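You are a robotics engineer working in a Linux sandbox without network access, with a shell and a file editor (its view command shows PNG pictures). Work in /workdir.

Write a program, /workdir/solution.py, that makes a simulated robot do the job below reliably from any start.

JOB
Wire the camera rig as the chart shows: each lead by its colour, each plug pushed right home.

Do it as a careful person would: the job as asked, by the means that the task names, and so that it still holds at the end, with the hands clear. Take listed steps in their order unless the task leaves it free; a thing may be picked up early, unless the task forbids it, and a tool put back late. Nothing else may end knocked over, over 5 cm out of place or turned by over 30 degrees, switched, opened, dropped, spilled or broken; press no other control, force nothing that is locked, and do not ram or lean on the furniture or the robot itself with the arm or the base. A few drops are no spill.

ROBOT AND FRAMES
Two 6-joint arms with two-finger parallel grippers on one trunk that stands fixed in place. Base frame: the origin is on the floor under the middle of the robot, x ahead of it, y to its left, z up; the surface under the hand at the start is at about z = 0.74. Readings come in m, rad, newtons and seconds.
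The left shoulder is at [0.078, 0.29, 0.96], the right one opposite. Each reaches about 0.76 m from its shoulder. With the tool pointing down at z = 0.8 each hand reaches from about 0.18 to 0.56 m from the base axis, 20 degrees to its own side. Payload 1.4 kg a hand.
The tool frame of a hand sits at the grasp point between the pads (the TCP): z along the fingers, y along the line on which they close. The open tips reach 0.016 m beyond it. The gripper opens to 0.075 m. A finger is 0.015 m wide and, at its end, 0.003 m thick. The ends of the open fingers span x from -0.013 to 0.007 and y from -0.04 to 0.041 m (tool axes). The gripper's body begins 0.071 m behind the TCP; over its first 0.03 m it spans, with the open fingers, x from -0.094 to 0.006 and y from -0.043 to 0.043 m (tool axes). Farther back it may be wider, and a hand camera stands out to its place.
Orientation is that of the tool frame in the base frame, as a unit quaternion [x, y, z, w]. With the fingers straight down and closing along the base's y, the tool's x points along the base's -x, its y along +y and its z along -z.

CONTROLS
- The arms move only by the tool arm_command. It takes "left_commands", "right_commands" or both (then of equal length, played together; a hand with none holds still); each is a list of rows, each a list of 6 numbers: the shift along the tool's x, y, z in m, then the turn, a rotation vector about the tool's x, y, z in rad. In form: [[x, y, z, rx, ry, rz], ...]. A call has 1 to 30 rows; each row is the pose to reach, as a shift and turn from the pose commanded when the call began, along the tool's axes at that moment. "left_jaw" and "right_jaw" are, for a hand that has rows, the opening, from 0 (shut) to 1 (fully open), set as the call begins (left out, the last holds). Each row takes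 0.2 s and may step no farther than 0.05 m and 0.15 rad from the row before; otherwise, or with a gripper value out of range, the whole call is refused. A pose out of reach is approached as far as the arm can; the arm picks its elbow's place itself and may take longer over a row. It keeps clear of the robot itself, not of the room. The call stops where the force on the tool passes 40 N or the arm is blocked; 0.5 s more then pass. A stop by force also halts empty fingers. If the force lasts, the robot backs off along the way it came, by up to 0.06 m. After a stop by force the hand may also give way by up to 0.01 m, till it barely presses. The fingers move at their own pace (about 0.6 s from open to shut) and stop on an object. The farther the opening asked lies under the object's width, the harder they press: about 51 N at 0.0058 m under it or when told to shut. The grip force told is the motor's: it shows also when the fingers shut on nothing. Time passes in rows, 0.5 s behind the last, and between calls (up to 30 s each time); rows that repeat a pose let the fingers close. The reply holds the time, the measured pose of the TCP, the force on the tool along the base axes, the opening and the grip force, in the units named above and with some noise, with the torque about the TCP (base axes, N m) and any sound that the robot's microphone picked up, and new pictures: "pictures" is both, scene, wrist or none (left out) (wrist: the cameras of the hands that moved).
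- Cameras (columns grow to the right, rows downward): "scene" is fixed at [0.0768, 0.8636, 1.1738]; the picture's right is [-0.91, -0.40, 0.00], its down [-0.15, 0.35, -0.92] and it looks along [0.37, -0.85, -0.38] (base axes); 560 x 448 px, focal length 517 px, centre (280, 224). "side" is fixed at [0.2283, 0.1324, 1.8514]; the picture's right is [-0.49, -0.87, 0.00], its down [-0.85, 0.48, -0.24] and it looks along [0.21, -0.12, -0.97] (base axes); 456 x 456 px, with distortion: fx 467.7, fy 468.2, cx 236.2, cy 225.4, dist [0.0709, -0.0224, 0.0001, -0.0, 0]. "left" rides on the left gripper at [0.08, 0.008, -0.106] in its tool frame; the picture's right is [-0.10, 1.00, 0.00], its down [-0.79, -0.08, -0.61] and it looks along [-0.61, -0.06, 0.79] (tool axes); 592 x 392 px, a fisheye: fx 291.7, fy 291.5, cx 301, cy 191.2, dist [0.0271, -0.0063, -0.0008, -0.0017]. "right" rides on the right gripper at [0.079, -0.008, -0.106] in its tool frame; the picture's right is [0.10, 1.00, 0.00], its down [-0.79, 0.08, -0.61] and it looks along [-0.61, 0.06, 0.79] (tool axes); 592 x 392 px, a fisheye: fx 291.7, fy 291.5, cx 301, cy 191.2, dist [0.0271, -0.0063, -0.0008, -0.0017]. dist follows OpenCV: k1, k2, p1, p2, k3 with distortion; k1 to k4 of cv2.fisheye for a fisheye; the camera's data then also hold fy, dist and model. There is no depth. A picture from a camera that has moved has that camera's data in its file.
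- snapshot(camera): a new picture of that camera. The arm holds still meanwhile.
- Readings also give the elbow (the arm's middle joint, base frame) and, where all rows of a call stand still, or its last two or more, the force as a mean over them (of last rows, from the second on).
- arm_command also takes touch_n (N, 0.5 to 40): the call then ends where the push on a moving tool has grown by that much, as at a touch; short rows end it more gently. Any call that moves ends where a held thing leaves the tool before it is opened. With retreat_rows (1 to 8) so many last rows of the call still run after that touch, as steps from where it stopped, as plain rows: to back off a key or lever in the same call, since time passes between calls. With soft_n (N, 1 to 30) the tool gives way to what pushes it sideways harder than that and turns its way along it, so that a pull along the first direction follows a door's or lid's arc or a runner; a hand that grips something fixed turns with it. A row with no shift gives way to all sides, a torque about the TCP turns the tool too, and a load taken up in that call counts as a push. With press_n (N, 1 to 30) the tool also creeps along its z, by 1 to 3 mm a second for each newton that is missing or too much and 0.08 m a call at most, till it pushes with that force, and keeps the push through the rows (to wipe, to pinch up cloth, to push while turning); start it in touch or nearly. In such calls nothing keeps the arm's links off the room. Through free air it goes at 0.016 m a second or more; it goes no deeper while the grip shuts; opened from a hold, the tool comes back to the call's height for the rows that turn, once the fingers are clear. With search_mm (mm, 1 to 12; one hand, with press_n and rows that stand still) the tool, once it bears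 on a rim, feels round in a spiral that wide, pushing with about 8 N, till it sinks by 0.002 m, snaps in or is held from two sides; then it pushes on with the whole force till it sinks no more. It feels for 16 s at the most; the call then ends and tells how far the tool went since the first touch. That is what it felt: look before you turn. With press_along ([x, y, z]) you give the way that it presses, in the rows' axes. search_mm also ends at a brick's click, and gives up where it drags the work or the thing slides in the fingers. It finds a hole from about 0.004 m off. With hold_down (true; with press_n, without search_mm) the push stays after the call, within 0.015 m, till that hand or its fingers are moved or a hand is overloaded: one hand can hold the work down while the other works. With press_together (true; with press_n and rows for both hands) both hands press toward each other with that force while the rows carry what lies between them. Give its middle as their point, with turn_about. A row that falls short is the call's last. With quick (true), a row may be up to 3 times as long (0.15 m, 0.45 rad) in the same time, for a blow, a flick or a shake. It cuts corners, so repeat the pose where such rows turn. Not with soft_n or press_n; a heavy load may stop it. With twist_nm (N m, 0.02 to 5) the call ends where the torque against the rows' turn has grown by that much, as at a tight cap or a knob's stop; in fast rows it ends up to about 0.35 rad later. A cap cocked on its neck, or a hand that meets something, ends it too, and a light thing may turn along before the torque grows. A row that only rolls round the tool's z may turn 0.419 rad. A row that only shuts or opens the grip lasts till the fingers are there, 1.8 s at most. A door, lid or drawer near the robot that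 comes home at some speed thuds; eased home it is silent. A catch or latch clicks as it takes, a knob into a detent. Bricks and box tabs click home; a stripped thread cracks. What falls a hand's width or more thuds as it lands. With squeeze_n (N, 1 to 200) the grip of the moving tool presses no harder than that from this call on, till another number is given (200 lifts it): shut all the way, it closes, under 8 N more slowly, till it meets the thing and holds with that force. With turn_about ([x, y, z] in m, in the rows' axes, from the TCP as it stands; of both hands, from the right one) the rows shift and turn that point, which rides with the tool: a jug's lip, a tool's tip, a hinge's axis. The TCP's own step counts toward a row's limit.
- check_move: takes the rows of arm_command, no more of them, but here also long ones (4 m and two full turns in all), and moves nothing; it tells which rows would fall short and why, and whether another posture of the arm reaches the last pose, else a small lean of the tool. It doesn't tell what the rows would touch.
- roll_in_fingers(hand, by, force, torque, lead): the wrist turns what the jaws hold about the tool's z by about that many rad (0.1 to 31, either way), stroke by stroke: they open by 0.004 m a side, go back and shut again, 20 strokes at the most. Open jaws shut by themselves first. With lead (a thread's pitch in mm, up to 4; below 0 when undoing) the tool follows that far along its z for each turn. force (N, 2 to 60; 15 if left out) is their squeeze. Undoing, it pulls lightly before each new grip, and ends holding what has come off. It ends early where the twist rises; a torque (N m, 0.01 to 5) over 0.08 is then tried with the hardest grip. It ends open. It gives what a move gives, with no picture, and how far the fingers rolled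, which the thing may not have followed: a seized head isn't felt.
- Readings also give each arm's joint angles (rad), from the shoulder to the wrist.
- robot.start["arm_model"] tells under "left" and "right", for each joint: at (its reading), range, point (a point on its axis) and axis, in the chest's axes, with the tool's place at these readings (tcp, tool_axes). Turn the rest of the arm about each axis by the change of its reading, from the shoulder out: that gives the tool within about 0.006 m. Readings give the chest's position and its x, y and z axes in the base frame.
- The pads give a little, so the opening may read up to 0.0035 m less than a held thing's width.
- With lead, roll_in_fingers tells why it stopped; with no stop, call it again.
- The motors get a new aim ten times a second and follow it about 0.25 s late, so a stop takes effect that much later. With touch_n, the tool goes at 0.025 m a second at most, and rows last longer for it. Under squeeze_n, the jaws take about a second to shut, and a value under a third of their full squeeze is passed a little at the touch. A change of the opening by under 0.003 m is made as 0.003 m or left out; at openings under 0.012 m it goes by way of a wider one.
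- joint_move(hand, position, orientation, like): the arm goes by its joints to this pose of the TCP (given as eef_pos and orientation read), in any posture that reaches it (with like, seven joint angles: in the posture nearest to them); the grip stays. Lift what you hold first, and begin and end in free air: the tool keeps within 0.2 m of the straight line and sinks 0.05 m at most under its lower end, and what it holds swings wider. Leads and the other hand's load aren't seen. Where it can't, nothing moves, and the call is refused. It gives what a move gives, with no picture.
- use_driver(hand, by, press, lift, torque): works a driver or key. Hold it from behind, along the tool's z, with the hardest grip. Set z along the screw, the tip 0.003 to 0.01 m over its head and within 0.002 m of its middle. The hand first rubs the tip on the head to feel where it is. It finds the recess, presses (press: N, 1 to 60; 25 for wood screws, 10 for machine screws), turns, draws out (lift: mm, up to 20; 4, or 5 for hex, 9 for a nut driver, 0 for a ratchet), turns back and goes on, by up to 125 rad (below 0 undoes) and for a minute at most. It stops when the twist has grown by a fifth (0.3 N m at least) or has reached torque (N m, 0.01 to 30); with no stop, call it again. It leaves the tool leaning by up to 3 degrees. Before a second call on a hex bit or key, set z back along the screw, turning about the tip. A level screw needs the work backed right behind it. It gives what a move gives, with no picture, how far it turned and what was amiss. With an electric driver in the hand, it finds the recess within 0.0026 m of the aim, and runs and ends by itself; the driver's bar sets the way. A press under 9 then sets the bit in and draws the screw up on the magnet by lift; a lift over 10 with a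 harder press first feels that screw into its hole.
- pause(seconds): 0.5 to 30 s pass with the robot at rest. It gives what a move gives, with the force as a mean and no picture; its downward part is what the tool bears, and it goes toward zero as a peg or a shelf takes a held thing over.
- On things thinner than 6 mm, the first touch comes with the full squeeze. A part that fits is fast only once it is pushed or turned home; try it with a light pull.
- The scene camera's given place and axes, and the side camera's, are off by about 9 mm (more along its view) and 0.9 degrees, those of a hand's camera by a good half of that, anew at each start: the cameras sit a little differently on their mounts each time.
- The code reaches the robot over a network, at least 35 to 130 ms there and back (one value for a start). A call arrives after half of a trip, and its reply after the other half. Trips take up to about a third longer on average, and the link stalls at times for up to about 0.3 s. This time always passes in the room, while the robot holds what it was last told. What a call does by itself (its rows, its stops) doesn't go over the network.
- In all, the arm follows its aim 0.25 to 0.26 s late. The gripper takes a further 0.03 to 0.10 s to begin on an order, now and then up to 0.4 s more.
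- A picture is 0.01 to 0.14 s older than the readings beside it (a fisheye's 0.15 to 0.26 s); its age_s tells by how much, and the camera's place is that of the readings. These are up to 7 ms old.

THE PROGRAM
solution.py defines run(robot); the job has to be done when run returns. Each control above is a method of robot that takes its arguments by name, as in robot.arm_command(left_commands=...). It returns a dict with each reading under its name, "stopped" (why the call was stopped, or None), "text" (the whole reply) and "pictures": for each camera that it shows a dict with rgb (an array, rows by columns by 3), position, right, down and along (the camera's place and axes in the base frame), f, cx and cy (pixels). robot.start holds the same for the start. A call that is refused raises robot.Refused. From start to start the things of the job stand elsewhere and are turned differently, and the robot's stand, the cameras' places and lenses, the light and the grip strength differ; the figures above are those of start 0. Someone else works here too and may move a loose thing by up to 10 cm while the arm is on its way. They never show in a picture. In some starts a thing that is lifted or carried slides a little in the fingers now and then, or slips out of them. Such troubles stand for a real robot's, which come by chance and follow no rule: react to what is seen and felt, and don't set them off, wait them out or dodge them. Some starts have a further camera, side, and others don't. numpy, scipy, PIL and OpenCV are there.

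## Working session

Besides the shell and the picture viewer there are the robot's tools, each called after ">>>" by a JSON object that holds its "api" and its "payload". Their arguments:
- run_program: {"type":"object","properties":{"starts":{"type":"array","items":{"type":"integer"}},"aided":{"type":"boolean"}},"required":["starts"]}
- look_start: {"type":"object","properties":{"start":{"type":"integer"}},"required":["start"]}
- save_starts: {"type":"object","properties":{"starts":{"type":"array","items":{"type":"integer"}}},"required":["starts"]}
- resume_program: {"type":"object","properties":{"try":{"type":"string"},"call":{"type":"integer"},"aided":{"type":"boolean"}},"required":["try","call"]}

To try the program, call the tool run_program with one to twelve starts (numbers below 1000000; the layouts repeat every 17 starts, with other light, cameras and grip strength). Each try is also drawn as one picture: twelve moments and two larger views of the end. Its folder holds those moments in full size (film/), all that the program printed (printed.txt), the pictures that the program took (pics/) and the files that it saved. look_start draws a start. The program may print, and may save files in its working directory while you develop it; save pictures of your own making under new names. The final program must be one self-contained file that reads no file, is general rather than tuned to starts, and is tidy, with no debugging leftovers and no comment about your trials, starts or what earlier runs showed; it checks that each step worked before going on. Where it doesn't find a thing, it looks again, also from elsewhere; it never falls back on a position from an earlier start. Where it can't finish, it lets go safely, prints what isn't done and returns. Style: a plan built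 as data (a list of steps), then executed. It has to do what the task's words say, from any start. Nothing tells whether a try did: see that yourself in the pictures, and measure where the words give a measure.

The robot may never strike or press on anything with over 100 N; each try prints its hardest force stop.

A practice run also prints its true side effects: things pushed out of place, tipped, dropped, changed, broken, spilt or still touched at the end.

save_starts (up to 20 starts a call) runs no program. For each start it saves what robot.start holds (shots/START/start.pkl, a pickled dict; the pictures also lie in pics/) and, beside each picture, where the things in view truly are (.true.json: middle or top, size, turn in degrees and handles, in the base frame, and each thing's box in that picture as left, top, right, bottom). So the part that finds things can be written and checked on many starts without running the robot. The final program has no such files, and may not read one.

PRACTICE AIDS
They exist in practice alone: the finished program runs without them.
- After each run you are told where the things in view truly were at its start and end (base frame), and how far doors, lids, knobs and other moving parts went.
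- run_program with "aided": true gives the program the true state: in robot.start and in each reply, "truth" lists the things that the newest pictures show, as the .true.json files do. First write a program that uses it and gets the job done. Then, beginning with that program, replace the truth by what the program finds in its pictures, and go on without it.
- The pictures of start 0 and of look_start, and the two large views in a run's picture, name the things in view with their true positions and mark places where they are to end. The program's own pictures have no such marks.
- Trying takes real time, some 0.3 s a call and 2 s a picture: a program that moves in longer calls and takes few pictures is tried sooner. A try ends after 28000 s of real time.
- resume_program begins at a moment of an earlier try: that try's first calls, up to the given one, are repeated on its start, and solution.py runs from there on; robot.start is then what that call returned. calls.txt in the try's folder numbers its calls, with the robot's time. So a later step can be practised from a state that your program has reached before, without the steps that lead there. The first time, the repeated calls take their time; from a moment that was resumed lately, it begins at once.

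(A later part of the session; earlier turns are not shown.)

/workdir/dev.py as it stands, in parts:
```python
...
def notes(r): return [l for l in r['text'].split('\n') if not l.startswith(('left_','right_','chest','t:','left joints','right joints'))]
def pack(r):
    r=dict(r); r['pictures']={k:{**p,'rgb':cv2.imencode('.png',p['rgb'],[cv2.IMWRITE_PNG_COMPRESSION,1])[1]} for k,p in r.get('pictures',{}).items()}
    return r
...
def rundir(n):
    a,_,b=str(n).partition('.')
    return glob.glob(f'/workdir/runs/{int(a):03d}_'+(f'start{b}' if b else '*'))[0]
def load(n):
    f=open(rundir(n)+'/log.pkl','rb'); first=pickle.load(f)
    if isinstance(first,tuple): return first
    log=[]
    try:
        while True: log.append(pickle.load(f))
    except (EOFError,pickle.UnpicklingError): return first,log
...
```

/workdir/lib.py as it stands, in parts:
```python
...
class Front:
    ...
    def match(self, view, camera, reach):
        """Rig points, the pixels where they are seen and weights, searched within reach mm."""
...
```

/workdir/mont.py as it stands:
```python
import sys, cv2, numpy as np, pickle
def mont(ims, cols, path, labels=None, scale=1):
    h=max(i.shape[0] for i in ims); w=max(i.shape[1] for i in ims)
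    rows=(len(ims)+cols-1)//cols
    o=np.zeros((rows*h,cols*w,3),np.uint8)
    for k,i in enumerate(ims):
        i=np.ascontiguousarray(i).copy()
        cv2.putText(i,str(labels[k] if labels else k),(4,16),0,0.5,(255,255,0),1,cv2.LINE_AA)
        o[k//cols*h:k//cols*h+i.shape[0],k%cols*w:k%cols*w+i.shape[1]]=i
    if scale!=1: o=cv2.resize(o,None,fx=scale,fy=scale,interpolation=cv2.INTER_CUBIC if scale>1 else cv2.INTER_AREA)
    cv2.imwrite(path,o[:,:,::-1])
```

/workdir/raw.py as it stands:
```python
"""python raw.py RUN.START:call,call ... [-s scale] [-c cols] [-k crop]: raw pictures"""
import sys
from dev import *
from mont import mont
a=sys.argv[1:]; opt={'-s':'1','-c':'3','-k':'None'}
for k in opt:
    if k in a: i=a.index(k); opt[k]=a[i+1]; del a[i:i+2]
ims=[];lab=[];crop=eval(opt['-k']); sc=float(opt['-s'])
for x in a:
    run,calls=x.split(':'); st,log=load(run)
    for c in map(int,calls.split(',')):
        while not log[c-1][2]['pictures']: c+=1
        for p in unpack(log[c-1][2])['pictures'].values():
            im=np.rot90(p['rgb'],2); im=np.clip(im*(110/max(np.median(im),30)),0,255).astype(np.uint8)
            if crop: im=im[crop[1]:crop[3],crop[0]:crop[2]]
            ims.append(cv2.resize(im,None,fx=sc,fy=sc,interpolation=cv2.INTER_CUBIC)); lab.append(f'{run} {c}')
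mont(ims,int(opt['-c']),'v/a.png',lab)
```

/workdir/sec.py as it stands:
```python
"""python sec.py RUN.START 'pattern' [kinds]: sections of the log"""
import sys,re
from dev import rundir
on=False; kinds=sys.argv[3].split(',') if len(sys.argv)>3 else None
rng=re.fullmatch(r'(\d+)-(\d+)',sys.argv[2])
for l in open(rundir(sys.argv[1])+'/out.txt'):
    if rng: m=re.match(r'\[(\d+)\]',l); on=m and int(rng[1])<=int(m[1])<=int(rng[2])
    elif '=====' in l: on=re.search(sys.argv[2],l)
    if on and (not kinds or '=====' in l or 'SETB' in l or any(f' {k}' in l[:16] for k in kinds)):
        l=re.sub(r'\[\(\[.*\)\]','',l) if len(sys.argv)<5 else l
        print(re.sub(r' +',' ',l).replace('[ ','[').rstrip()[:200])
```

View /workdir/v/a.png

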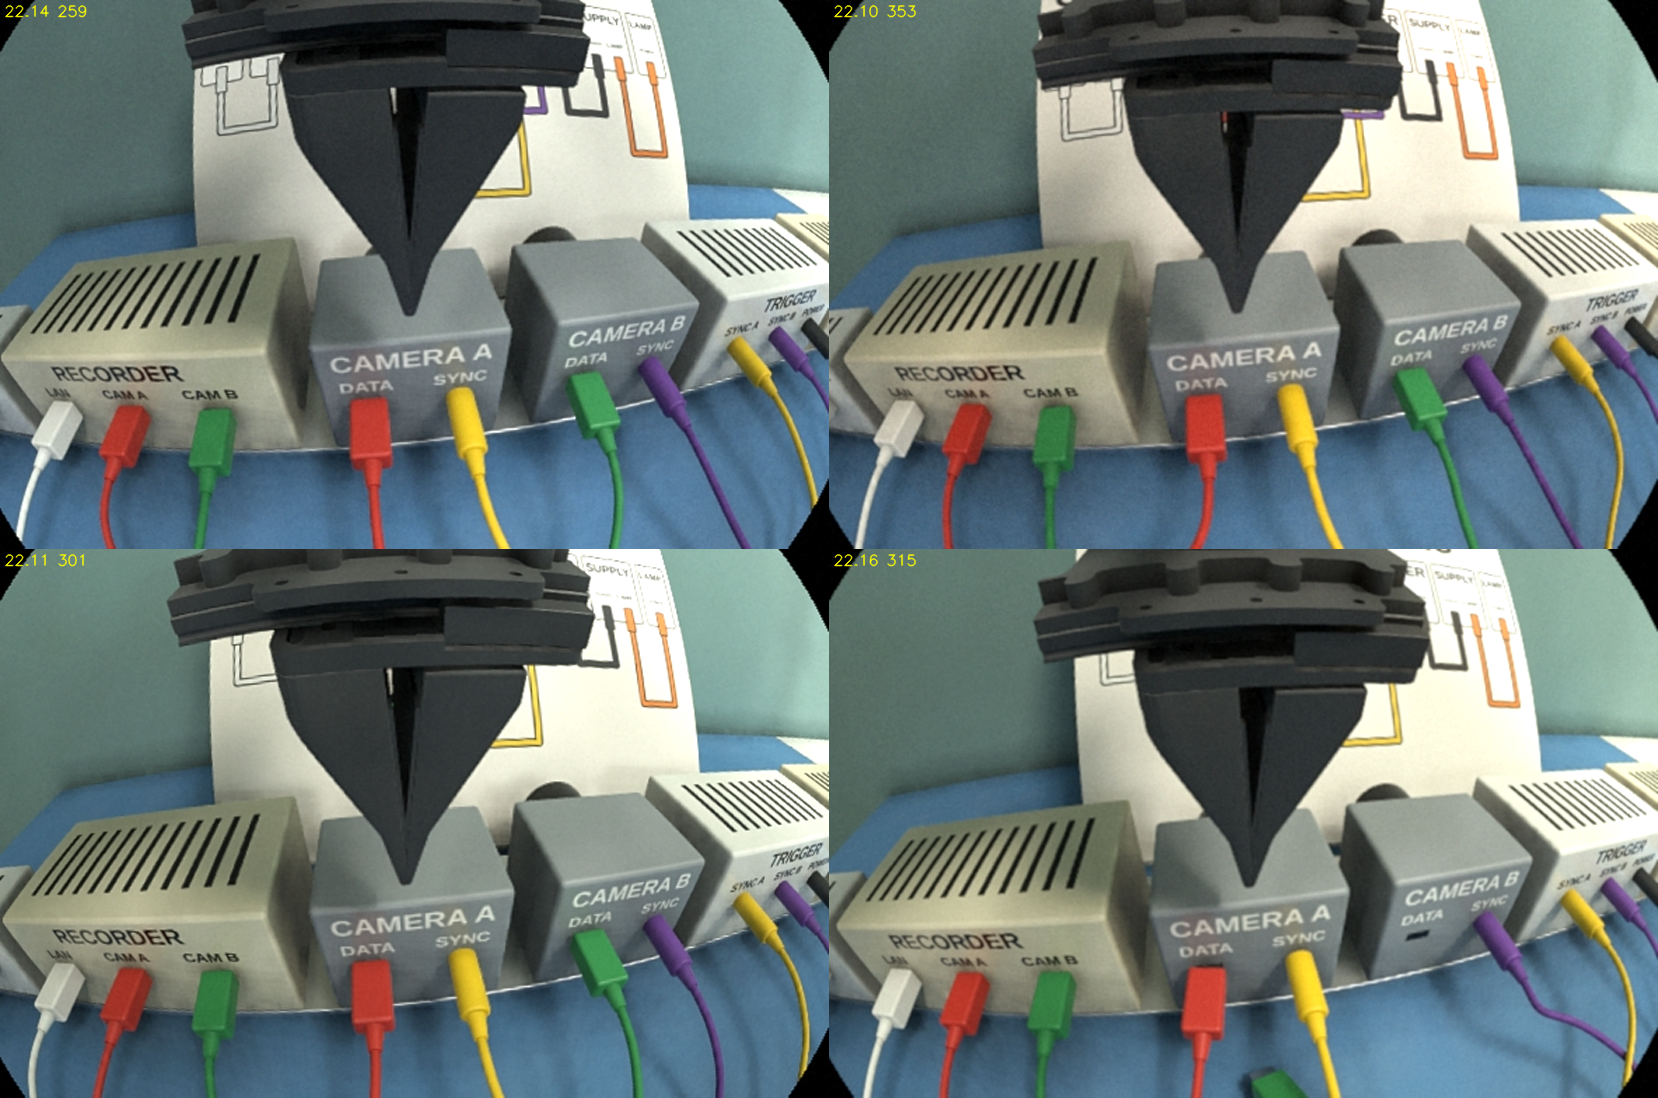

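```bash
cd /workdir && cat > an4.py <<'E'
"""when do seated plugs move"""
import sys,re
from dev import *
for run in sys.argv[1:]:
    st,log=load(run); last={}
    sec=[(int(re.match(r'\[(\d+)',l)[1]),re.sub(r' +',' ',l.split(']',1)[1]).strip()[:46]) for l in open(rundir(run)+'/out.txt') if re.match(r'\[\d+\] (=====|tow|put down|SETB|held|width|land|push)',l)]
    for i,(n,k,r) in enumerate(log):
        if not r['pictures']: continue
        for t in r.get('truth',[]):
            c=t['centre']
            if 'plug' in t['name'] and c[0]>.517 and abs(c[2]-.781)<.004:
                key=(t['name'],round(c[1]/.02)); key=next((q for q in last if q[0]==key[0] and abs(last[q][1][1]-c[1])<.008),key)
                yaw=(t['yaw']+90+90)%180-90
                if key in last and i-last[key][3]>8 and (abs(yaw-last[key][2])>=2.5 or abs(c[0]-last[key][1][0])>.0015):
                    print(run,t['name'],c,yaw,'between',last[key][0],i+1,'was',last[key][1][0],last[key][2],'|',[f'{j} {s[:28] if "==" in s else s.split()[0]}' for j,s in sec if last[key][0]-6<=j<=i+1 and ('==' in s or j>=last[key][0])][-7:])
                    last[key]=(i+1,c,yaw,last[key][3])
                elif key in last and i-last[key][3]>8: last[key]=(i+1,*last[key][1:])
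                else: last[key]=(i+1,c,yaw,last[key][3] if key in last else i)
E
python an4.py 22.9 22.10 22.11 22.12 22.13 22.14 22.15 22.16 22.1 22.2 22.4 22.5
```

```text
22.9 green plug [0.521, 0.089, 0.782] 16.0 between 152 154 was 0.523 0.0 | ['152 ===== red CAMERA A/DATA [-29']
22.9 green plug [0.521, 0.09, 0.781] 13.0 between 292 293 was 0.521 16.0 | ['288 ===== yellow CAMERA A/SYNC [']
22.10 green plug [0.522, 0.191, 0.781] 11.0 between 173 178 was 0.523 0.0 | ['168 ===== yellow TRIGGER/SYNC A ', '173 width', '173 put']
22.10 red plug [0.522, 0.247, 0.78] -4.0 between 229 234 was 0.523 0.0 | ['225 ===== red CAMERA A/DATA [-11', '229 width', '229 put']
22.10 green plug [0.521, 0.193, 0.781] 6.0 between 229 234 was 0.522 11.0 | ['225 ===== red CAMERA A/DATA [-11', '229 width', '229 put']
22.10 red plug [0.52, 0.251, 0.783] -15.0 between 250 255 was 0.522 -4.0 | ['245 ===== red CAMERA A/DATA [-25', '250 width', '250 put']
22.10 red plug [0.523, 0.245, 0.782] 1.0 between 257 346 was 0.52 -15.0 | ['339 held', '340 land', '341 land', '342 push', '344 land', '345 push', '346 push']
22.11 green plug [0.522, 0.194, 0.78] 3.0 between 166 171 was 0.523 0.0 | ['161 ===== red CAMERA A/DATA [-14', '166 width', '166 put', '171 ===== white RECORDER/LAN [-5']
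22.14 green plug [0.521, 0.193, 0.781] 4.0 between 192 193 was 0.521 1.0 | ['189 ===== yellow TRIGGER/SYNC A ']
22.14 green plug [0.522, 0.017, 0.78] -3.0 between 235 236 was 0.523 0.0 | ['233 ===== yellow TRIGGER/SYNC A ']
22.16 red plug [0.521, 0.124, 0.779] -8.0 between 219 221 was 0.523 0.0 | ['217 ===== green CAMERA B/DATA [ ']
22.4 green plug [0.521, 0.022, 0.779] -18.0 between 223 228 was 0.523 0.0 | ['218 ===== yellow CAMERA A/SYNC [', '223 width', '223 put', '228 ===== white RECORDER/LAN [-1']
22.4 yellow plug [0.521, 0.079, 0.782] 2.0 between 267 277 was 0.519 4.0 | ['267 push', '271 land', '272 land', '273 push', '275 land', '276 push', '277 push']
22.4 green plug [0.523, 0.016, 0.782] 0.0 between 251 304 was 0.521 -18.0 | ['295 ===== green CAMERA B/DATA [-', '300 width', '300 held', '301 land', '302 land', '303 push', '304 push']
22.4 yellow plug [0.525, 0.079, 0.78] 0.0 between 279 325 was 0.521 2.0 | ['317 ===== yellow CAMERA A/SYNC [', '321 width', '321 held', '322 land', '323 land', '324 push', '325 push']
```

```bash
cd /workdir && python sec.py 22.10 168-178 | cut -c1-170; python sec.py 22.10 225-234 | cut -c1-170; python sec.py 22.14 189-194 | cut -c1-170;  python sec.py 22.9 150-155 | cut -c1-170; python raw.py 22.10:169,173,178,226,229,234 22.14:190,192,193 22.9:152,154 22.11:166 -s 0.92 -c 3
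```

```text
[168] seat CAMERA A/SYNC 22 [1.3 -0.1 -0.2 0.1 -1.7 0.5] 1.0 1.0 [1.3 1.0]
[168] note 22 [-0.3 -0.1 0.9 0.0 -0.1 0.0] ye(-28,30,-7 s0.86 c0.06 v0.00 t5)
[168] ===== yellow TRIGGER/SYNC A [-28.3 29.8 -35.3 0.0 0.0 -6.9] try 1
[169] note 21 [-0.7 0.7 0.3 0.3 0.1 0.1] ye(-28,30,-6 s0.84 c0.14 v0.00 t9)
[169] tow yellow left [-75.0 0.9 -3.5 0.0 0.0 0.0] 24 False 0.01
[170] pick 21 [1.2 0.4 -0.5 0.1 -0.1 -0.0] plug [-27.4 29.7 -35.5 -0.0 0.1 -7.0] 0.95 off [0.6 -4.0 22.6 -0.2 -0.4 0.7] [0.1 0.5 0.7]
[171] pick 14 [0.2 -0.1 0.1 -0.0 -0.0 -0.0] plug [-26.2 29.5 -35.9 0.0 0.2 -9.5] 0.74 off [-3.8 -5.6 -1.8 -0.2 -0.0 3.1] [-0.9 0.5 3.9]
[171] pick 14 [0.2 -0.1 0.1 -0.0 -0.0 -0.0] plug [-22.5 28.9 -37.1 0.0 0.1 -8.8] 0.81 off [-7.3 -4.2 -0.5 -0.2 0.0 2.5] [-0.9 0.5 3.9]
[172] pick 14 [-0.1 -0.1 0.3 0.0 -0.0 -0.1] plug [-25.0 29.4 -36.4 -0.0 -0.1 -7.3] 0.9 off [-2.0 -2.1 -0.8 0.4 0.7 0.8] [-1.9 1.1 5.9]
[172] pick 14 [-0.1 -0.1 0.3 0.0 -0.0 -0.1] plug [-22.8 29.1 -37.1 0.0 -0.1 -7.0] 0.81 off [-4.1 -1.4 -0.2 0.3 0.7 0.6] [-1.9 1.1 5.9]
[173] width 0.0032 49.9
[173] put down [-125.0 -73.4 -35.3 0.0 0.0 0.0]
[174] !! arm_command ['heard: pop']
[178] note 21 [-0.2 0.2 -2.3 0.5 -0.0 0.2] ye(-130,-89,-51 s0.85 c0.00 v0.00 t14)
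[225] seat CAMERA B/DATA 21 [1.0 0.1 -0.5 0.2 -1.4 0.4] 1.0 1.0 [1.0 0.7]
[225] note 21 [0.1 -0.2 0.5 0.1 -0.2 0.1]
[225] ===== red CAMERA A/DATA [-11.0 302.3 -35.8 0.0 0.0 43.7] try 1
[226] note 12 [0.9 -0.7 2.3 -0.4 -0.4 0.4] wh(-67,388,-7 s0.90 c0.00 v0.00 t14) re(-12,294,51 s0.81 c0.06 v0.00 t12)
[226] tow red left [-86.0 -0.6 -3.0 0.0 0.0 0.0] 24 False 0.0
[227] pick 9 [0.4 -0.5 -0.4 0.1 -0.1 0.0] plug [-13.2 293.7 -35.6 -0.0 -0.1 52.2] 0.66 off [0.0 -1.1 19.8 -0.1 0.1 -1.3] [-0.4 0.2 0.9]
[228] pick 6 [0.4 -0.0 0.4 0.0 -0.1 0.0] plug [-12.2 294.8 -35.5 -0.1 0.0 51.9] 0.76 off [2.9 -2.3 -1.1 -0.0 -1.0 -0.9] [0.1 -0.1 3.6]
[228] pick 6 [0.4 -0.0 0.4 0.0 -0.1 0.0] plug [-11.1 296.0 -36.0 -0.0 -0.0 51.8] 0.82 off [1.9 -3.5 -0.5 -0.1 -1.0 -0.8] [0.1 -0.1 3.6]
[229] width 0.0022 50.4
[229] put down [-65.0 281.5 -35.8 0.0 0.0 0.0]
[234] note 15 [0.2 0.1 -0.0 -0.4 -0.1 -0.1] wh(-67,388,-7 s0.85 c0.00 v0.00 t9) wh(-31,455,-1 s0.75 c0.00 v0.00 t14) re(-26,276,21 s0.89 c0.09 v0.00 t14)
[189] seat CAMERA A/SYNC 23 [1.7 0.1 -0.4 0.1 -1.3 0.2] 1.0 1.0 [1.7 1.3]
[189] note 23 [-0.2 -1.0 0.6 -0.1 -0.1 0.0] ye(-10,51,12 s0.80 c0.04 v0.00 t9)
[189] ===== yellow TRIGGER/SYNC A [-10.0 50.6 -35.3 0.0 0.0 12.2] try 2
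[190] note 22 [-0.1 -0.0 -0.6 0.1 0.1 0.2] re(-99,255,60 s0.80 c0.03 v0.00 t14) re(-133,260,71 s0.80 c0.00 v0.00 t8) ye(-10,51,13 s0.80 c0.05 v0.00 t11)
[190] tow yellow left [-51.0 0.0 -3.5 0.0 0.0 0.0] 24 False 0.0
[191] pick 23 [0.4 -0.1 -0.6 0.1 -0.1 -0.0] plug [-12.0 50.6 -34.0 0.0 -0.3 13.1] 1.0 off [4.6 -1.7 23.5 -0.4 -0.3 -0.3] [-0.5 0.5 0.6]
[192] pick 21 [0.3 -0.2 -0.3 -0.0 -0.1 -0.0] plug [-13.2 50.4 -33.9 0.0 -0.2 13.4] 0.93 off [7.4 -1.6 1.3 -0.5 -0.6 -0.6] [-0.2 0.9 2.1]
[192] pick 21 [0.3 -0.2 -0.3 -0.0 -0.1 -0.0] plug [-16.0 49.9 -32.8 -0.0 0.0 13.3] 0.93 off [10.2 -1.2 -0.0 -0.5 -0.8 -0.4] [-0.2 0.9 2.1]
[193] pick 17 [0.5 0.4 -0.2 0.1 -0.1 0.0] plug [-12.0 50.5 -34.5 0.0 -0.1 11.6] 0.96 off [-4.9 2.1 -1.3 0.2 -0.0 1.2] [0.2 0.0 0.8]
[193] pick 17 [0.5 0.4 -0.2 0.1 -0.1 0.0] plug [-8.0 51.2 -36.0 0.1 -0.5 11.4] 0.94 off [-8.8 1.2 0.6 0.1 0.4 1.4] [0.2 0.0 0.8]
[194] pick 19 [-0.2 -0.1 0.0 -0.0 0.0 -0.0] plug [-12.1 50.7 -34.5 0.0 -0.3 12.3] 0.98 off [1.5 -1.7 -1.7 0.1 0.1 0.6] [-1.7 1.0 3.2]
[194] pick 19 [-0.2 -0.1 0.0 -0.0 0.0 -0.0] plug [-6.8 51.6 -36.6 0.1 -0.6 12.7] 0.83 off [-3.8 -2.2 0.8 0.1 0.5 0.2] [-1.7 1.0 3.2]
[152] note 12 [1.8 0.6 1.2 0.2 -0.5 -0.3] ye(-132,7,21 s0.84 c0.33 v0.00 t3) ye(-131,-24,-7 s0.80 c0.35 v0.00 t3)
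[152] ===== red CAMERA A/DATA [-29.2 241.9 -35.8 0.0 0.0 -5.3] try 1
[153] !! arm_command ['heard: pop']
[154] note 25 [-0.0 0.8 -0.2 0.6 -0.2 0.0] wh(-34,353,25 s0.74 c0.00 v0.00 t8) wh(-35,352,25 s0.56 c0.00 v0.00 t7) re(-29,242,-7 s0.86 c0.05 v0.00 t9) re(-13,290,-11 s0.8
[155] pick 19 [0.2 0.6 -0.5 0.1 -0.0 -0.1] plug [-29.4 241.7 -35.6 -0.2 -0.4 -7.0] 0.97 off [0.3 0.2 20.3 0.0 0.9 0.3] [-0.0 -0.1 0.6]
```

View /workdir/v/a.png

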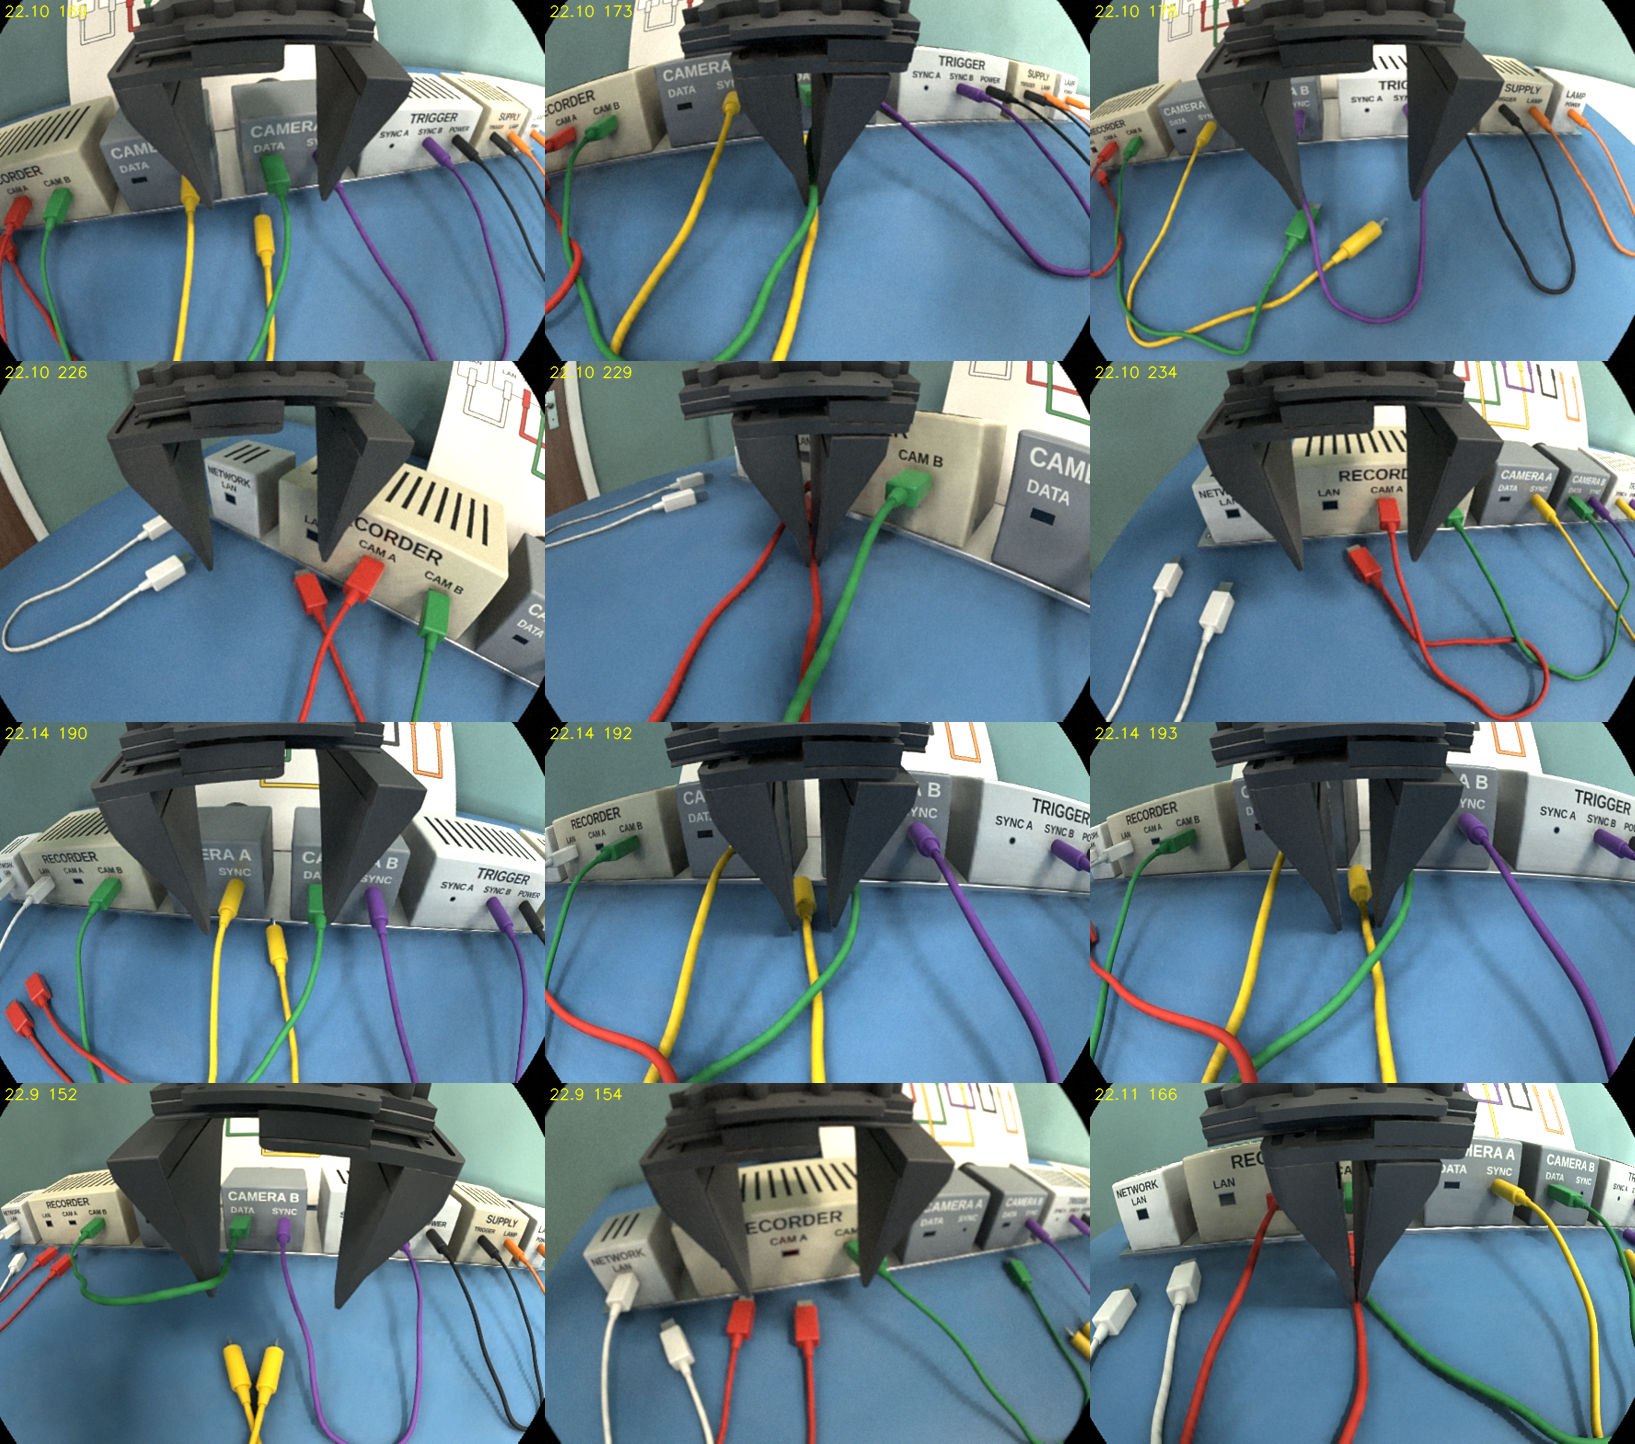

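```bash
cd /workdir && grep -h '=====\|SETB\|] tow\|put down\|pop' runs/022_start9/out.txt | sed 's/  */ /g; s/===== //; s/ 0.0 0.0//; s/ -3[0-9]\.[0-9]//' | cut -c1-62 | awk -F'[][]' '$2<330' | tr '\n' ';'; python raw.py 22.9:20,126,140,146,150,207,213,222,247,291,318,395 -s 0.92 -c 3
```

```text
[19] black TRIGGER/POWER [ -195.2 -35.4 2.6] try 1;[32] black SUPPLY/TRIGGER [ -24.0 -253.6 -7.1] try 1;[35] SETBACK pick the plug is not under the hand;[37] black SUPPLY/TRIGGER [ -23.9 -253.8 -6.9] try 2;[51] purple TRIGGER/SYNC B [-51.5 -94.0 -18.9] try 1;[66] purple CAMERA B/SYNC [-30.2 -35.4 15.9] try 1;[78] green RECORDER/CAM B [-74.9 147.0 -22.4] try 1;[91] white NETWORK/LAN [-53.3 398.9 20.5] try 1;[104] orange LAMP/POWER [-140.8 -373.4 -10.2] try 1;[118] orange SUPPLY/LAMP [-133.4 -326.7 -9.0] try 1;[131] green CAMERA B/DATA [-95.8 103.3 -24.8] try 1;[143] yellow CAMERA A/SYNC [-121.5 44.7 -22.2] try 1;[144] tow yellow right [-10.0 0.0 0.0 0.0] 24 False 0.12;[147] put down [-140.0 -35.3 0.0];[152] red CAMERA A/DATA [-29.2 241.9 -5.3] try 1;[153] !! arm_command ['heard: pop'];[172] search green;[195] red RECORDER/CAM A [-16.2 289.9 -2.4] try 1;[197] tow red left [-56.0 -0.3 -3.1 3.0] 24 False 0.28;[200] put down [-65.0 264.5 0.0];[206] green RECORDER/CAM B [-35.1 14.2 -14.3] try 2;[210] SETBACK pick the plug is not under the hand;[212] red RECORDER/CAM A [-48.2 234.4 -19.9] try 2;[213] SETBACK approach the plug is not where it was;[215] search red;[216] white RECORDER/LAN [-46.1 266.9 8.7] try 1;[217] tow white left [-56.9 1.3 -4.0 -6.0] 24 False 0.12;[225] SETBACK pick the fingers do not get down beside the plug;[227] green CAMERA B/DATA [-23.9 10.5 -13.6] try 2;[240] white RECORDER/LAN [-48.8 267.0 8.3] try 2;[242] tow white left [-68.9 1.6 -4.0 -6.0] 24 False 0.17;[250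] SETBACK pick the fingers do not get down beside the plug;[252] yellow CAMERA A/SYNC [-131.5 7.9 21.2] try 2;[254] tow yellow right [-63.0 0.3 -3.3 0.0] 24 False 0.07;[258] put down [-150.0 35.4 12.8];[264] yellow TRIGGER/SYNC A [-163.1 4.6 -12.7] try 1;[265] tow yellow right [-10.0 0.0 0.0 0.0] 24 False 0.14;[268] put down [-145.0 -21.7 0.0];[273] yellow TRIGGER/SYNC A [-146.7 -23.3 -14.5] try 2;[288] yellow CAMERA A/SYNC [-163.1 40.1 31.1] try 3;[294] SETBACK pick the fingers do not get down beside the plug;[296] white RECORDER/LAN [-342.5 98.6 -89.8] try 3;[298] SETBACK approach the plug is not where it was;[300] search white;[301] white RECORDER/LAN [-59.7 281.0 9.8] try 4;[302] tow white left [-57.0 0.6 -4.0 -3.0] 24 False 0.14;[310] SETBACK pick the fingers do not get down beside the plug;[312] red RECORDER/CAM A [-48.3 235.1 -21.3] try 3;[321] SETBACK pick the fingers do not get down beside the plug;[323] yellow CAMERA A/SYNC [-153.5 52.3 67.4] try 4;[325] tow yellow right [-29.0 0.0 0.0 0.0] 24 False 0.01;
```

View /workdir/v/a.png

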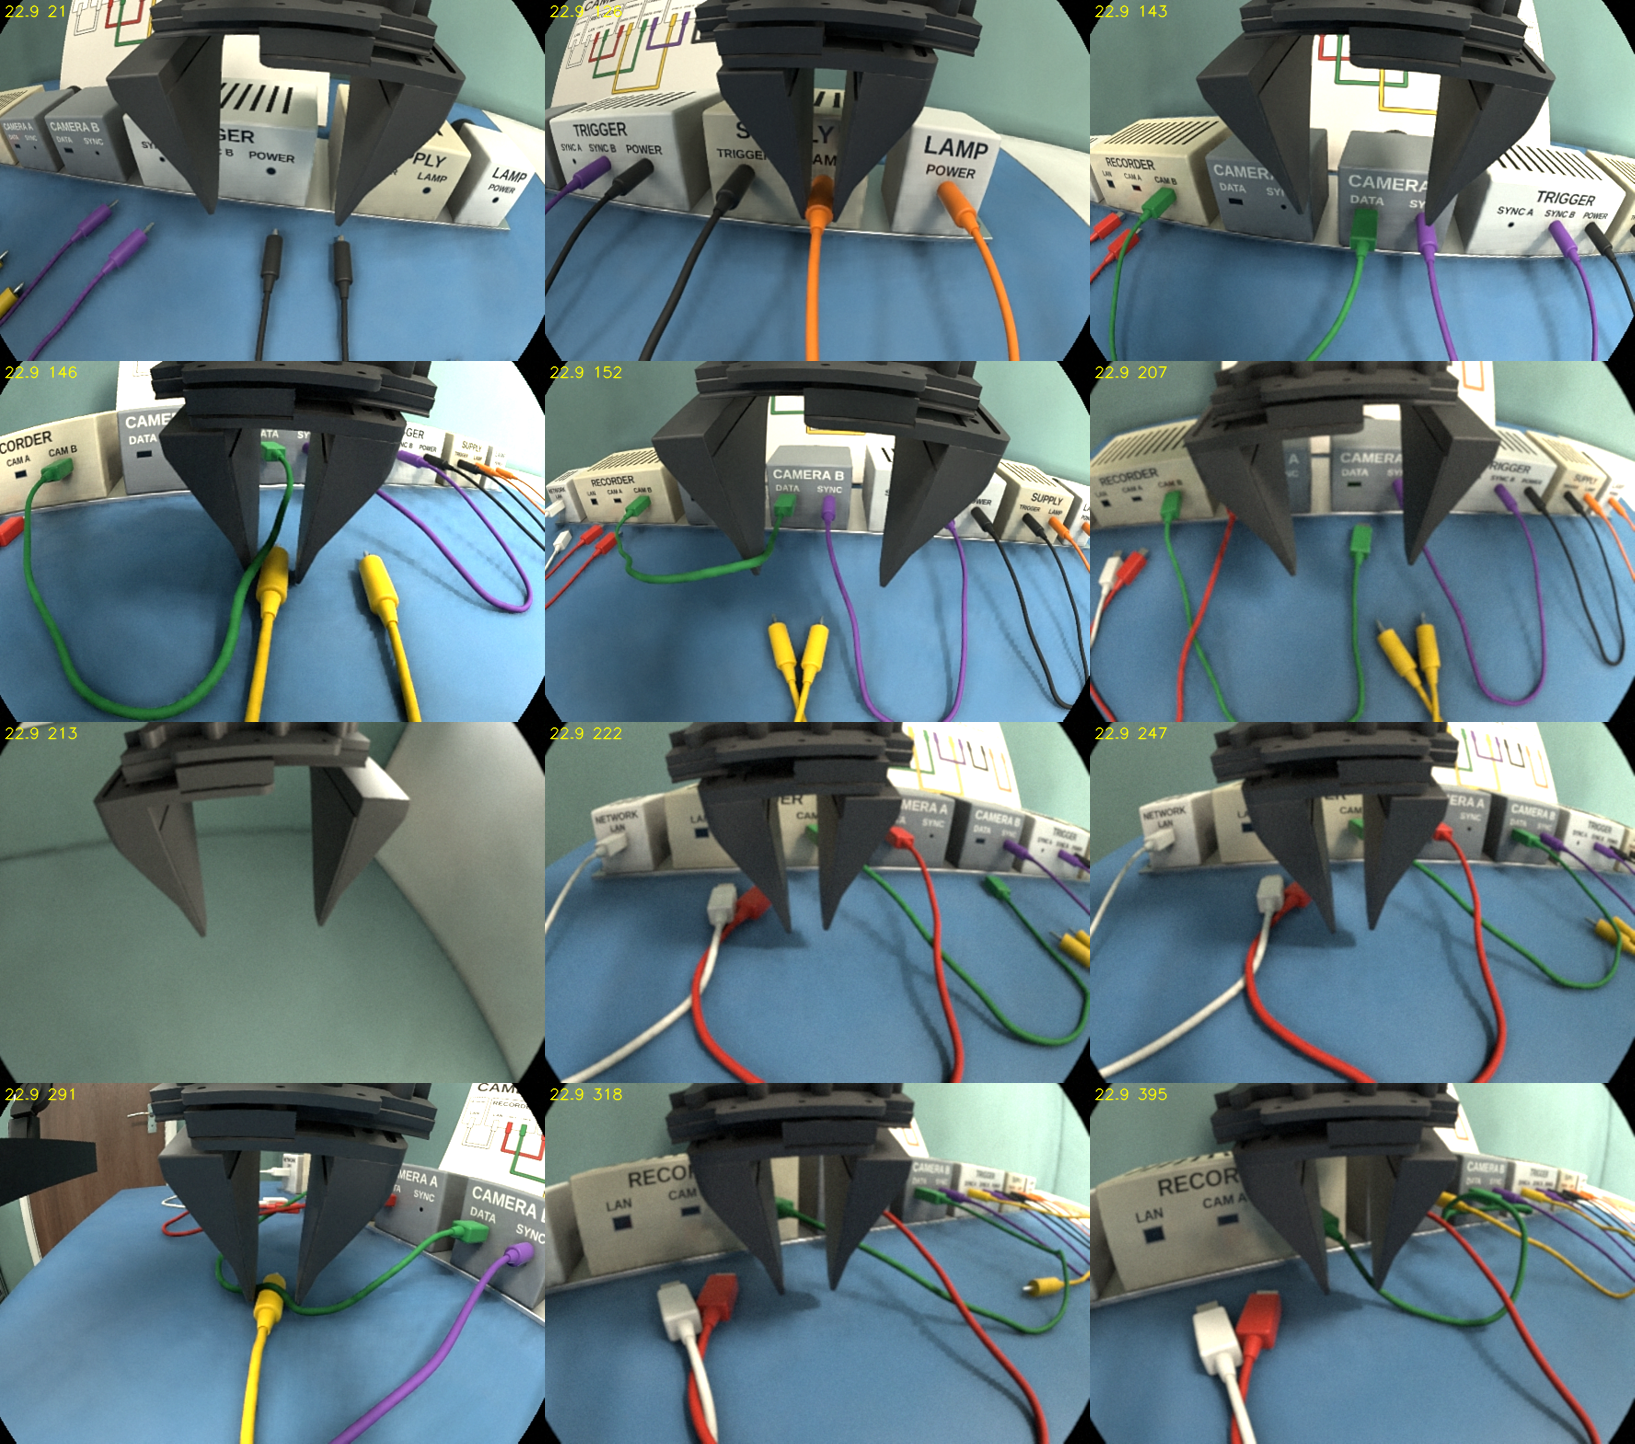

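```bash
cd /workdir && python sec.py 22.9 206-219 | cut -c1-190; python - <<'E'
from dev import *
st,log=load('22.9')
np.set_printoptions(precision=2)
for i in range(206,217):
    n,k,r=log[i]; s='left' if 'left_commands' in k or k.get('hand')=='left' else 'right'
    print(i+1,n,s,len(k.get(s+'_commands',[])),round(r['t'],1),np.array(r[s+'_eef_pos']),np.array(r[s+'_joint angles']),notes(r)[:2])
E
grep -h '!!' runs/022_*/out.txt | sed 's/.*!!//; s/[0-9.]\+/N/g' | sort | uniq -c | sort -rn | cut -c1-230
```

```text
[206] note 12 [-0.0 0.2 -0.1 0.1 0.0 0.1] re(-49,235,-22 s0.84 c0.50 v0.00 t8) ye(-132,10,19 s0.78 c0.05 v0.00 t6) ye(-132,11,20 s0.72 c0.02 v0.00 t6)
[206] ===== green RECORDER/CAM B [-35.1 14.2 -35.8 0.0 0.0 -14.3] try 2
[207] note 28 [-0.2 0.9 -3.0 0.8 -0.0 -0.1] re(-48,234,-20 s0.85 c0.01 v0.00 t3) gr(-24,10,-13 s0.83 c0.00 v0.00 t14) ye(-132,8,21 s0.83 c0.37 v0.00 t3) ye(-130,-22,-6 s0.75 c0.57 v0.00 t3)
[208] !! arm_command ["left hand out of reach, approached as far as the arm can: row 1 (row 1: the arm can't take"]
[208] pick 25 [0.0 0.6 0.9 0.1 0.1 0.2] plug [-22.8 9.5 -37.2 -0.0 -0.1 -13.3] 1.0 off [-57.5 14.2 74.0 -2.8 19.1 10.7] [-0.5 0.4 1.0]
[209] !! arm_command ["left hand out of reach, approached as far as the arm can: row 1 (row 1: the arm can't take"]
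[209] pick 25 [0.2 -0.1 -0.3 -0.1 -0.1 -0.0] plug [-21.6 9.6 -38.4 0.1 0.0 -12.8] 0.96 off [-58.9 14.6 74.4 -2.9 19.0 10.2] [-0.1 -0.4 0.4]
[210] pick 0 [0.0 0.0 0.0 0.0 0.0 0.0] plug [-21.6 9.6 -38.4 0.0 0.0 -12.8] 0.0 off [19.6 47.0 374.2 -33.0 -21.5 15.2] [0.5 -0.5 0.7]
[210] SETBACK pick the plug is not under the hand
[212] !! arm_command ['left hand out of reach, approached as far as the arm can: row 5 (row 5: joint 6 at its end']
[212] ===== red RECORDER/CAM A [-48.2 234.4 -35.8 0.0 0.0 -19.9] try 2
[213] !! arm_command ['left hand out of reach, approached as far as the arm can: row 1 (row 1: joint 6 at its end']
[213] note 0 [0.0 0.0 0.0 0.0 0.0 0.0]
[213] SETBACK approach the plug is not where it was
[214] !! arm_command ['left hand out of reach, approached as far as the arm can: row 1 (row 1: joint 6 at its end']
[215] ===== search red
[216] note 9 [1.1 -1.9 1.0 -0.7 -0.5 0.2] wh(-46,267,9 s0.77 c0.31 v0.00 t14) re(-48,235,-22 s0.78 c0.54 v0.00 t0)
[216] ===== white RECORDER/LAN [-46.1 266.9 -34.8 0.0 0.0 8.7] try 1
[217] note 30 [-0.7 1.0 -0.5 0.3 0.1 -0.1] wh(-49,267,8 s0.72 c0.61 v0.00 t8) re(-48,235,-21 s0.88 c0.39 v0.00 t2) gr(-24,11,-14 s0.85 c0.00 v0.00 t14)
[217] tow white left [-56.9 1.3 -4.0 0.0 0.0 -6.0] 24 False 0.12
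[218] pick 24 [-0.1 1.2 -0.8 0.1 0.1 -0.1] plug [-50.3 266.7 -33.9 -0.0 -0.1 8.4] 0.48 off [-4.0 -49.5 40.9 -4.5 -0.1 -1.5] [-0.0 0.1 0.5]
[219] pick 22 [0.2 0.0 0.2 0.0 -0.1 -0.1] plug [-47.8 266.8 -35.3 -0.0 -0.0 6.7] 0.47 off [-8.2 -49.0 42.6 -4.3 -0.1 0.2] [0.4 -0.0 0.8]
207 arm_command left 9 462.0 [ 0.42 -0.07  0.83] [0.73 1.29 0.00 0.36 1.38 1.55 0.76] ['stops so far: 1']
208 arm_command left 9 464.2 [ 0.43 -0.08  0.83] [0.73 1.33 0.00 0.27 1.39 1.57 0.74] ["left hand out of reach, approached as far as the arm can: row 1 (row 1: the arm can't take that pose from this posture; short by 0.011 m and 0.052 rad)", 'stops so far: 1']
209 arm_command left 14 465.0 [ 0.43 -0.08  0.83] [0.73 1.33 0.00 0.27 1.39 1.57 0.74] ["left hand out of reach, approached as far as the arm can: row 1 (row 1: the arm can't take that pose from this posture; short by 0.029 m and 0.122 rad)", 'stops so far: 1']
210 arm_command left 14 468.6 [ 0.52 -0.04  1.13] [0.63 0.53 0.00 0.86 0.75 1.72 0.77] ['stops so far: 1']
211 arm_command left 10 471.2 [0.39 0.18 1.39] [ 0.21 -0.27  0.00  1.21  0.63  1.51  1.08] ['stops so far: 1']
212 arm_command left 8 472.9 [0.25 0.32 1.41] [-1.20 -0.76  0.00  1.82 -0.20  0.39  2.04] ['left hand out of reach, approached as far as the arm can: row 5 (row 5: joint 6 at its end (1 is at the shoulder); short by 0.025 m and 0.052 rad)', 'stops so far: 1']
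213 arm_command left 27 474.2 [0.25 0.32 1.40] [-1.20 -0.76  0.00  1.82 -0.20  0.39  1.97] ['left hand out of reach, approached as far as the arm can: row 1 (row 1: joint 6 at its end (1 is at the shoulder); short by 0.045 m and 0.07 rad)', 'stops so far: 1']
214 arm_command left 17 475.4 [0.25 0.32 1.40] [-1.20 -0.77  0.00  1.82 -0.20  0.40  1.97] ['left hand out of reach, approached as far as the arm can: row 1 (row 1: joint 6 at its end (1 is at the shoulder); short by 0.041 m and 0.14 rad)', 'stops so far: 1']
215 arm_command left 1 476.2 [0.25 0.32 1.40] [-1.20 -0.78  0.00  1.83 -0.21  0.40  1.97] ['stops so far: 1']
216 arm_command left 24 481.6 [0.37 0.22 0.89] [0.18 0.41 0.00 1.70 1.04 1.48 0.18] ['stops so far: 1']
217 arm_command left 7 484.4 [0.46 0.11 0.84] [0.39 0.72 0.00 1.39 0.86 1.59 0.55] ['stops so far: 1']
    135  arm_command ['heard: snap']
     10  arm_command ['heard: snap', 'stopped in row N (left hand): the arm was blocked; the commanded pose is now the measured ']
     10  arm_command ['head pan, tilt: [-N, N]', 'heard: snap']
      9  arm_command ['heard: snap', 'stopped in row N (right hand): the arm was blocked; the commanded pose is now the measured']
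      5  arm_command ['heard: pop']
      3  arm_command ['stopped in row N (left hand): the arm was blocked; the commanded pose is now the measured ']
      3  arm_command ['left hand out of reach, approached as far as the arm can: row N (row N: joint N at its end']
      3  arm_command ["left hand out of reach, approached as far as the arm can: row N (row N: the arm can't take"]
      2  arm_command ['head pan, tilt: [-N, N]', 'stopped in row N (left hand): the arm was blocked; the commanded pose is now the measured ']
      2  arm_command ['head pan, tilt: [-N, N]', 'heard: snap', 'stopped in row N (right hand): the arm was blocked; the commanded pose is now the measured']
      2  arm_command ['head pan, tilt: [-N, N]', 'heard: snap', 'stopped in row N (left hand): the arm was blocked; the commanded pose is now the measured ']
      1  arm_command ['heard: snap', 'stopped in row N (left hand): the arm was blocked (hand on something outside); the command']
```

```bash
cd /workdir && python - <<'E'
from dev import *
np.set_printoptions(precision=2)
for s in (9,10,11,12,13,14,15,16,1,2,4,5):
    st,log=load(f'22.{s}')
    Q=np.array([r[x+'_joint angles'] for n,k,r in log for x in ('left','right') if x+'_commands' in k])
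    P=np.array([r[x+'_joint angles'] for n,k,r in log for x in ('left','right') if x+'_commands' in k and k.get('quick')])
    print(s,'min elbow',np.sort(Q[:,3])[[0,2,5,10]],'push',P[:,3].min(),'lo',Q.min(0)[[0,1,4,5,6]],'hi',Q.max(0)[[0,1,3,4,5,6]])
print(st['arm_model']['left']['range'])
E
grep -h '=====\|SETB\|] tow\|put down\|pop' runs/022_start16/out.txt | sed 's/  */ /g; s/===== //; s/ 0.0 0.0//; s/ -3[0-9]\.[0-9]//' | cut -c1-62 | tr '\n' ';'; python raw.py 22.16:83,151,203,218,221,235,241,266,281,286,298,311 -s 0.92 -c 3
```

```text
9 min elbow [0.27 0.35 0.40 1.00] push 1.004 lo [-1.20 -0.78 -0.21  0.39 -1.17] hi [0.95 1.33 2.31 1.43 1.94 2.04]
10 min elbow [0.54 0.96 1.05 1.13] push 1.182 lo [-0.56  0.08 -0.27  1.27 -0.68] hi [1.01 1.15 2.46 1.19 2.04 1.61]
11 min elbow [1.11 1.18 1.20 1.23] push 1.197 lo [-0.61  0.09 -0.10  1.39 -0.56] hi [0.78 0.95 2.53 1.13 1.97 1.52]
12 min elbow [0.96 0.98 1.03 1.12] push 0.998 lo [-0.40  0.08 -0.22  1.13 -0.93] hi [0.76 1.05 2.41 1.17 1.98 1.12]
13 min elbow [0.85 1.05 1.15 1.18] push 1.171 lo [-0.73  0.07 -0.04  1.34 -1.65] hi [0.70 1.05 2.46 1.22 2.05 1.24]
14 min elbow [0.48 0.53 0.71 1.00] push 1.0 lo [-0.41  0.10 -0.03  1.36 -0.39] hi [0.98 1.20 2.25 1.31 2.00 1.65]
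15 min elbow [1.08 1.13 1.22 1.24] push 1.227 lo [-0.40  0.09 -0.05  1.15 -1.17] hi [0.78 0.93 2.43 1.15 2.03 1.82]
16 min elbow [0.78 0.79 0.85 1.11] push 1.241 lo [-0.41  0.09 -0.14  1.33 -0.51] hi [0.82 1.10 2.18 1.18 2.04 1.84]
1 min elbow [0.70 0.79 0.84 0.93] push 0.892 lo [-0.41  0.09 -0.11  1.20 -0.81] hi [0.75 1.20 2.29 1.30 2.07 1.93]
2 min elbow [0.93 1.06 1.16 1.16] push 1.155 lo [-0.55  0.09 -0.19  1.19 -0.96] hi [0.76 0.97 2.35 1.21 2.02 1.43]
4 min elbow [0.44 0.77 1.00 1.06] push 1.11 lo [-0.41  0.09 -0.07  1.35 -0.48] hi [0.69 1.19 2.38 1.24 2.03 1.74]
5 min elbow [0.94 1.06 1.14 1.16] push 1.15 lo [-0.40  0.09  0.02  1.27 -0.69] hi [0.79 1.01 2.26 1.19 2.01 1.78]
[[-2.58309, 3.01942], [-1.53589, 2.05949], [0.0, 0.0], [0.03491, 3.05433], [-1.53589, 1.53589], [0.03491, 3.10669], [-2.05949, 2.05949]]
[20] white NETWORK/LAN [-93.6 387.5 21.0] try 1;[32] white RECORDER/LAN [-31.3 298.7 -29.0] try 1;[44] black SUPPLY/TRIGGER [-112.7 -231.0 -29.7] try 1;[58] black TRIGGER/POWER [ -58.1 -160.1 27.5] try 1;[70] purple TRIGGER/SYNC B [-122.4 -128.9 -34.0] try 1;[82] yellow CAMERA A/SYNC [-16.2 16.3 -22.8] try 1;[86] SETBACK pick the fingers do not get down beside the plug;[88] orange SUPPLY/LAMP [ -73.0 -334.5 8.5] try 1;[101] orange LAMP/POWER [ -52.2 -403.9 -23.9] try 1;[113] red RECORDER/CAM A [-28.4 267.6 -2.0] try 1;[127] yellow TRIGGER/SYNC A [-37.6 -35.4 -25.8] try 1;[129] tow yellow right [-29.0 0.0 0.0 0.0] 24 False 0.04;[132] put down [-75.0 -35.3 0.0];[137] green RECORDER/CAM B [-87.6 164.4 33.8] try 1;[139] tow red left [-29.0 0.0 0.0 0.0] 24 False 0.02;[142] put down [-65.0 192.0 0.0];[148] yellow CAMERA A/SYNC [-16.0 14.4 -26.1] try 2;[154] SETBACK pick the fingers do not get down beside the plug;[156] yellow TRIGGER/SYNC A [-70.8 -48.7 -21.9] try 2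;[158] tow yellow right [-29.0 0.0 0.0 0.0] 24 False 0.04;[161] put down [-110.0 -58.2 0.0];[166] purple CAMERA B/SYNC [-43.3 -57.9 26.0] try 1;[178] red CAMERA A/DATA [-44.6 167.3 -24.0] try 1;[191] green RECORDER/CAM B [-87.1 167.0 32.8] try 2;[203] green CAMERA B/DATA [ -8.5 132.7 20.2] try 1;[204] tow yellow left [-29.0 0.0 0.0 0.0] 24 False 0.04;[206] SETBACK pick the fingers do not get down beside the plug;[208] yellow CAMERA A/SYNC [-22.3 8.4 -45.6] try 3;[209] tow yellow left [-17.0 0.0 0.0 0.0] 35 False 0.07;[212] put down [-65.0 14.8 0.0];[217] green CAMERA B/DATA [ -8.7 132.8 23.6] try 2;[218] tow green left [-56.0 0.6 -3.0 -3.0] 35 False 0.0;[223] put down [-65.0 96.4 0.0];[229] yellow TRIGGER/SYNC A [-129.0 -28.1 -60.1] try 3;[235] SETBACK carry the plug has shifted in the fingers;[236] put down [-150.0 -25.7 0.0];[240] green CAMERA B/DATA [ -7.8 85.6 -1.4] try 3;[242] tow green left [-24.0 0.0 0.0 0.0] 35 False 0.0;[245] put down [-65.0 86.1 0.0];[250] yellow TRIGGER/SYNC A [-141.4 -50.7 -52.2] try 4;[264] yellow CAMERA A/SYNC [-33.3 16.2 -30.6] try 4;[277] green CAMERA B/DATA [-34.9 103.4 29.3] try 4;[278] tow green left [-55.3 4.0 -3.0 -18.0] 24 False 0.06;[281] put down [-80.0 55.5 0.0];[286] SETBACK look_back the plug is not where it was;[288] search green;[289] green CAMERA B/DATA [-46.7 108.8 42.5] try 5;[290] tow green left [-62.0 -1.3 -3.0 3.0] 24 False 0.04;[293] put down [-125.0 131.0 0.0];[298] SETBACK look_back the plug is not where it was;[300] search green;[301] green CAMERA B/DATA [-51.1 114.4 54.6] try 6;[302] SETBACK approach the plug is not where it was;[304] search green;[305] green CAMERA B/DATA [-55.8 113.3 59.3] try 7;[306] SETBACK approach the plug is not where it was;[308] search green;[310] green CAMERA B/DATA [-43.3 106.1 53.0] try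 8;[311] SETBACK approach the plug is not where it was;
```

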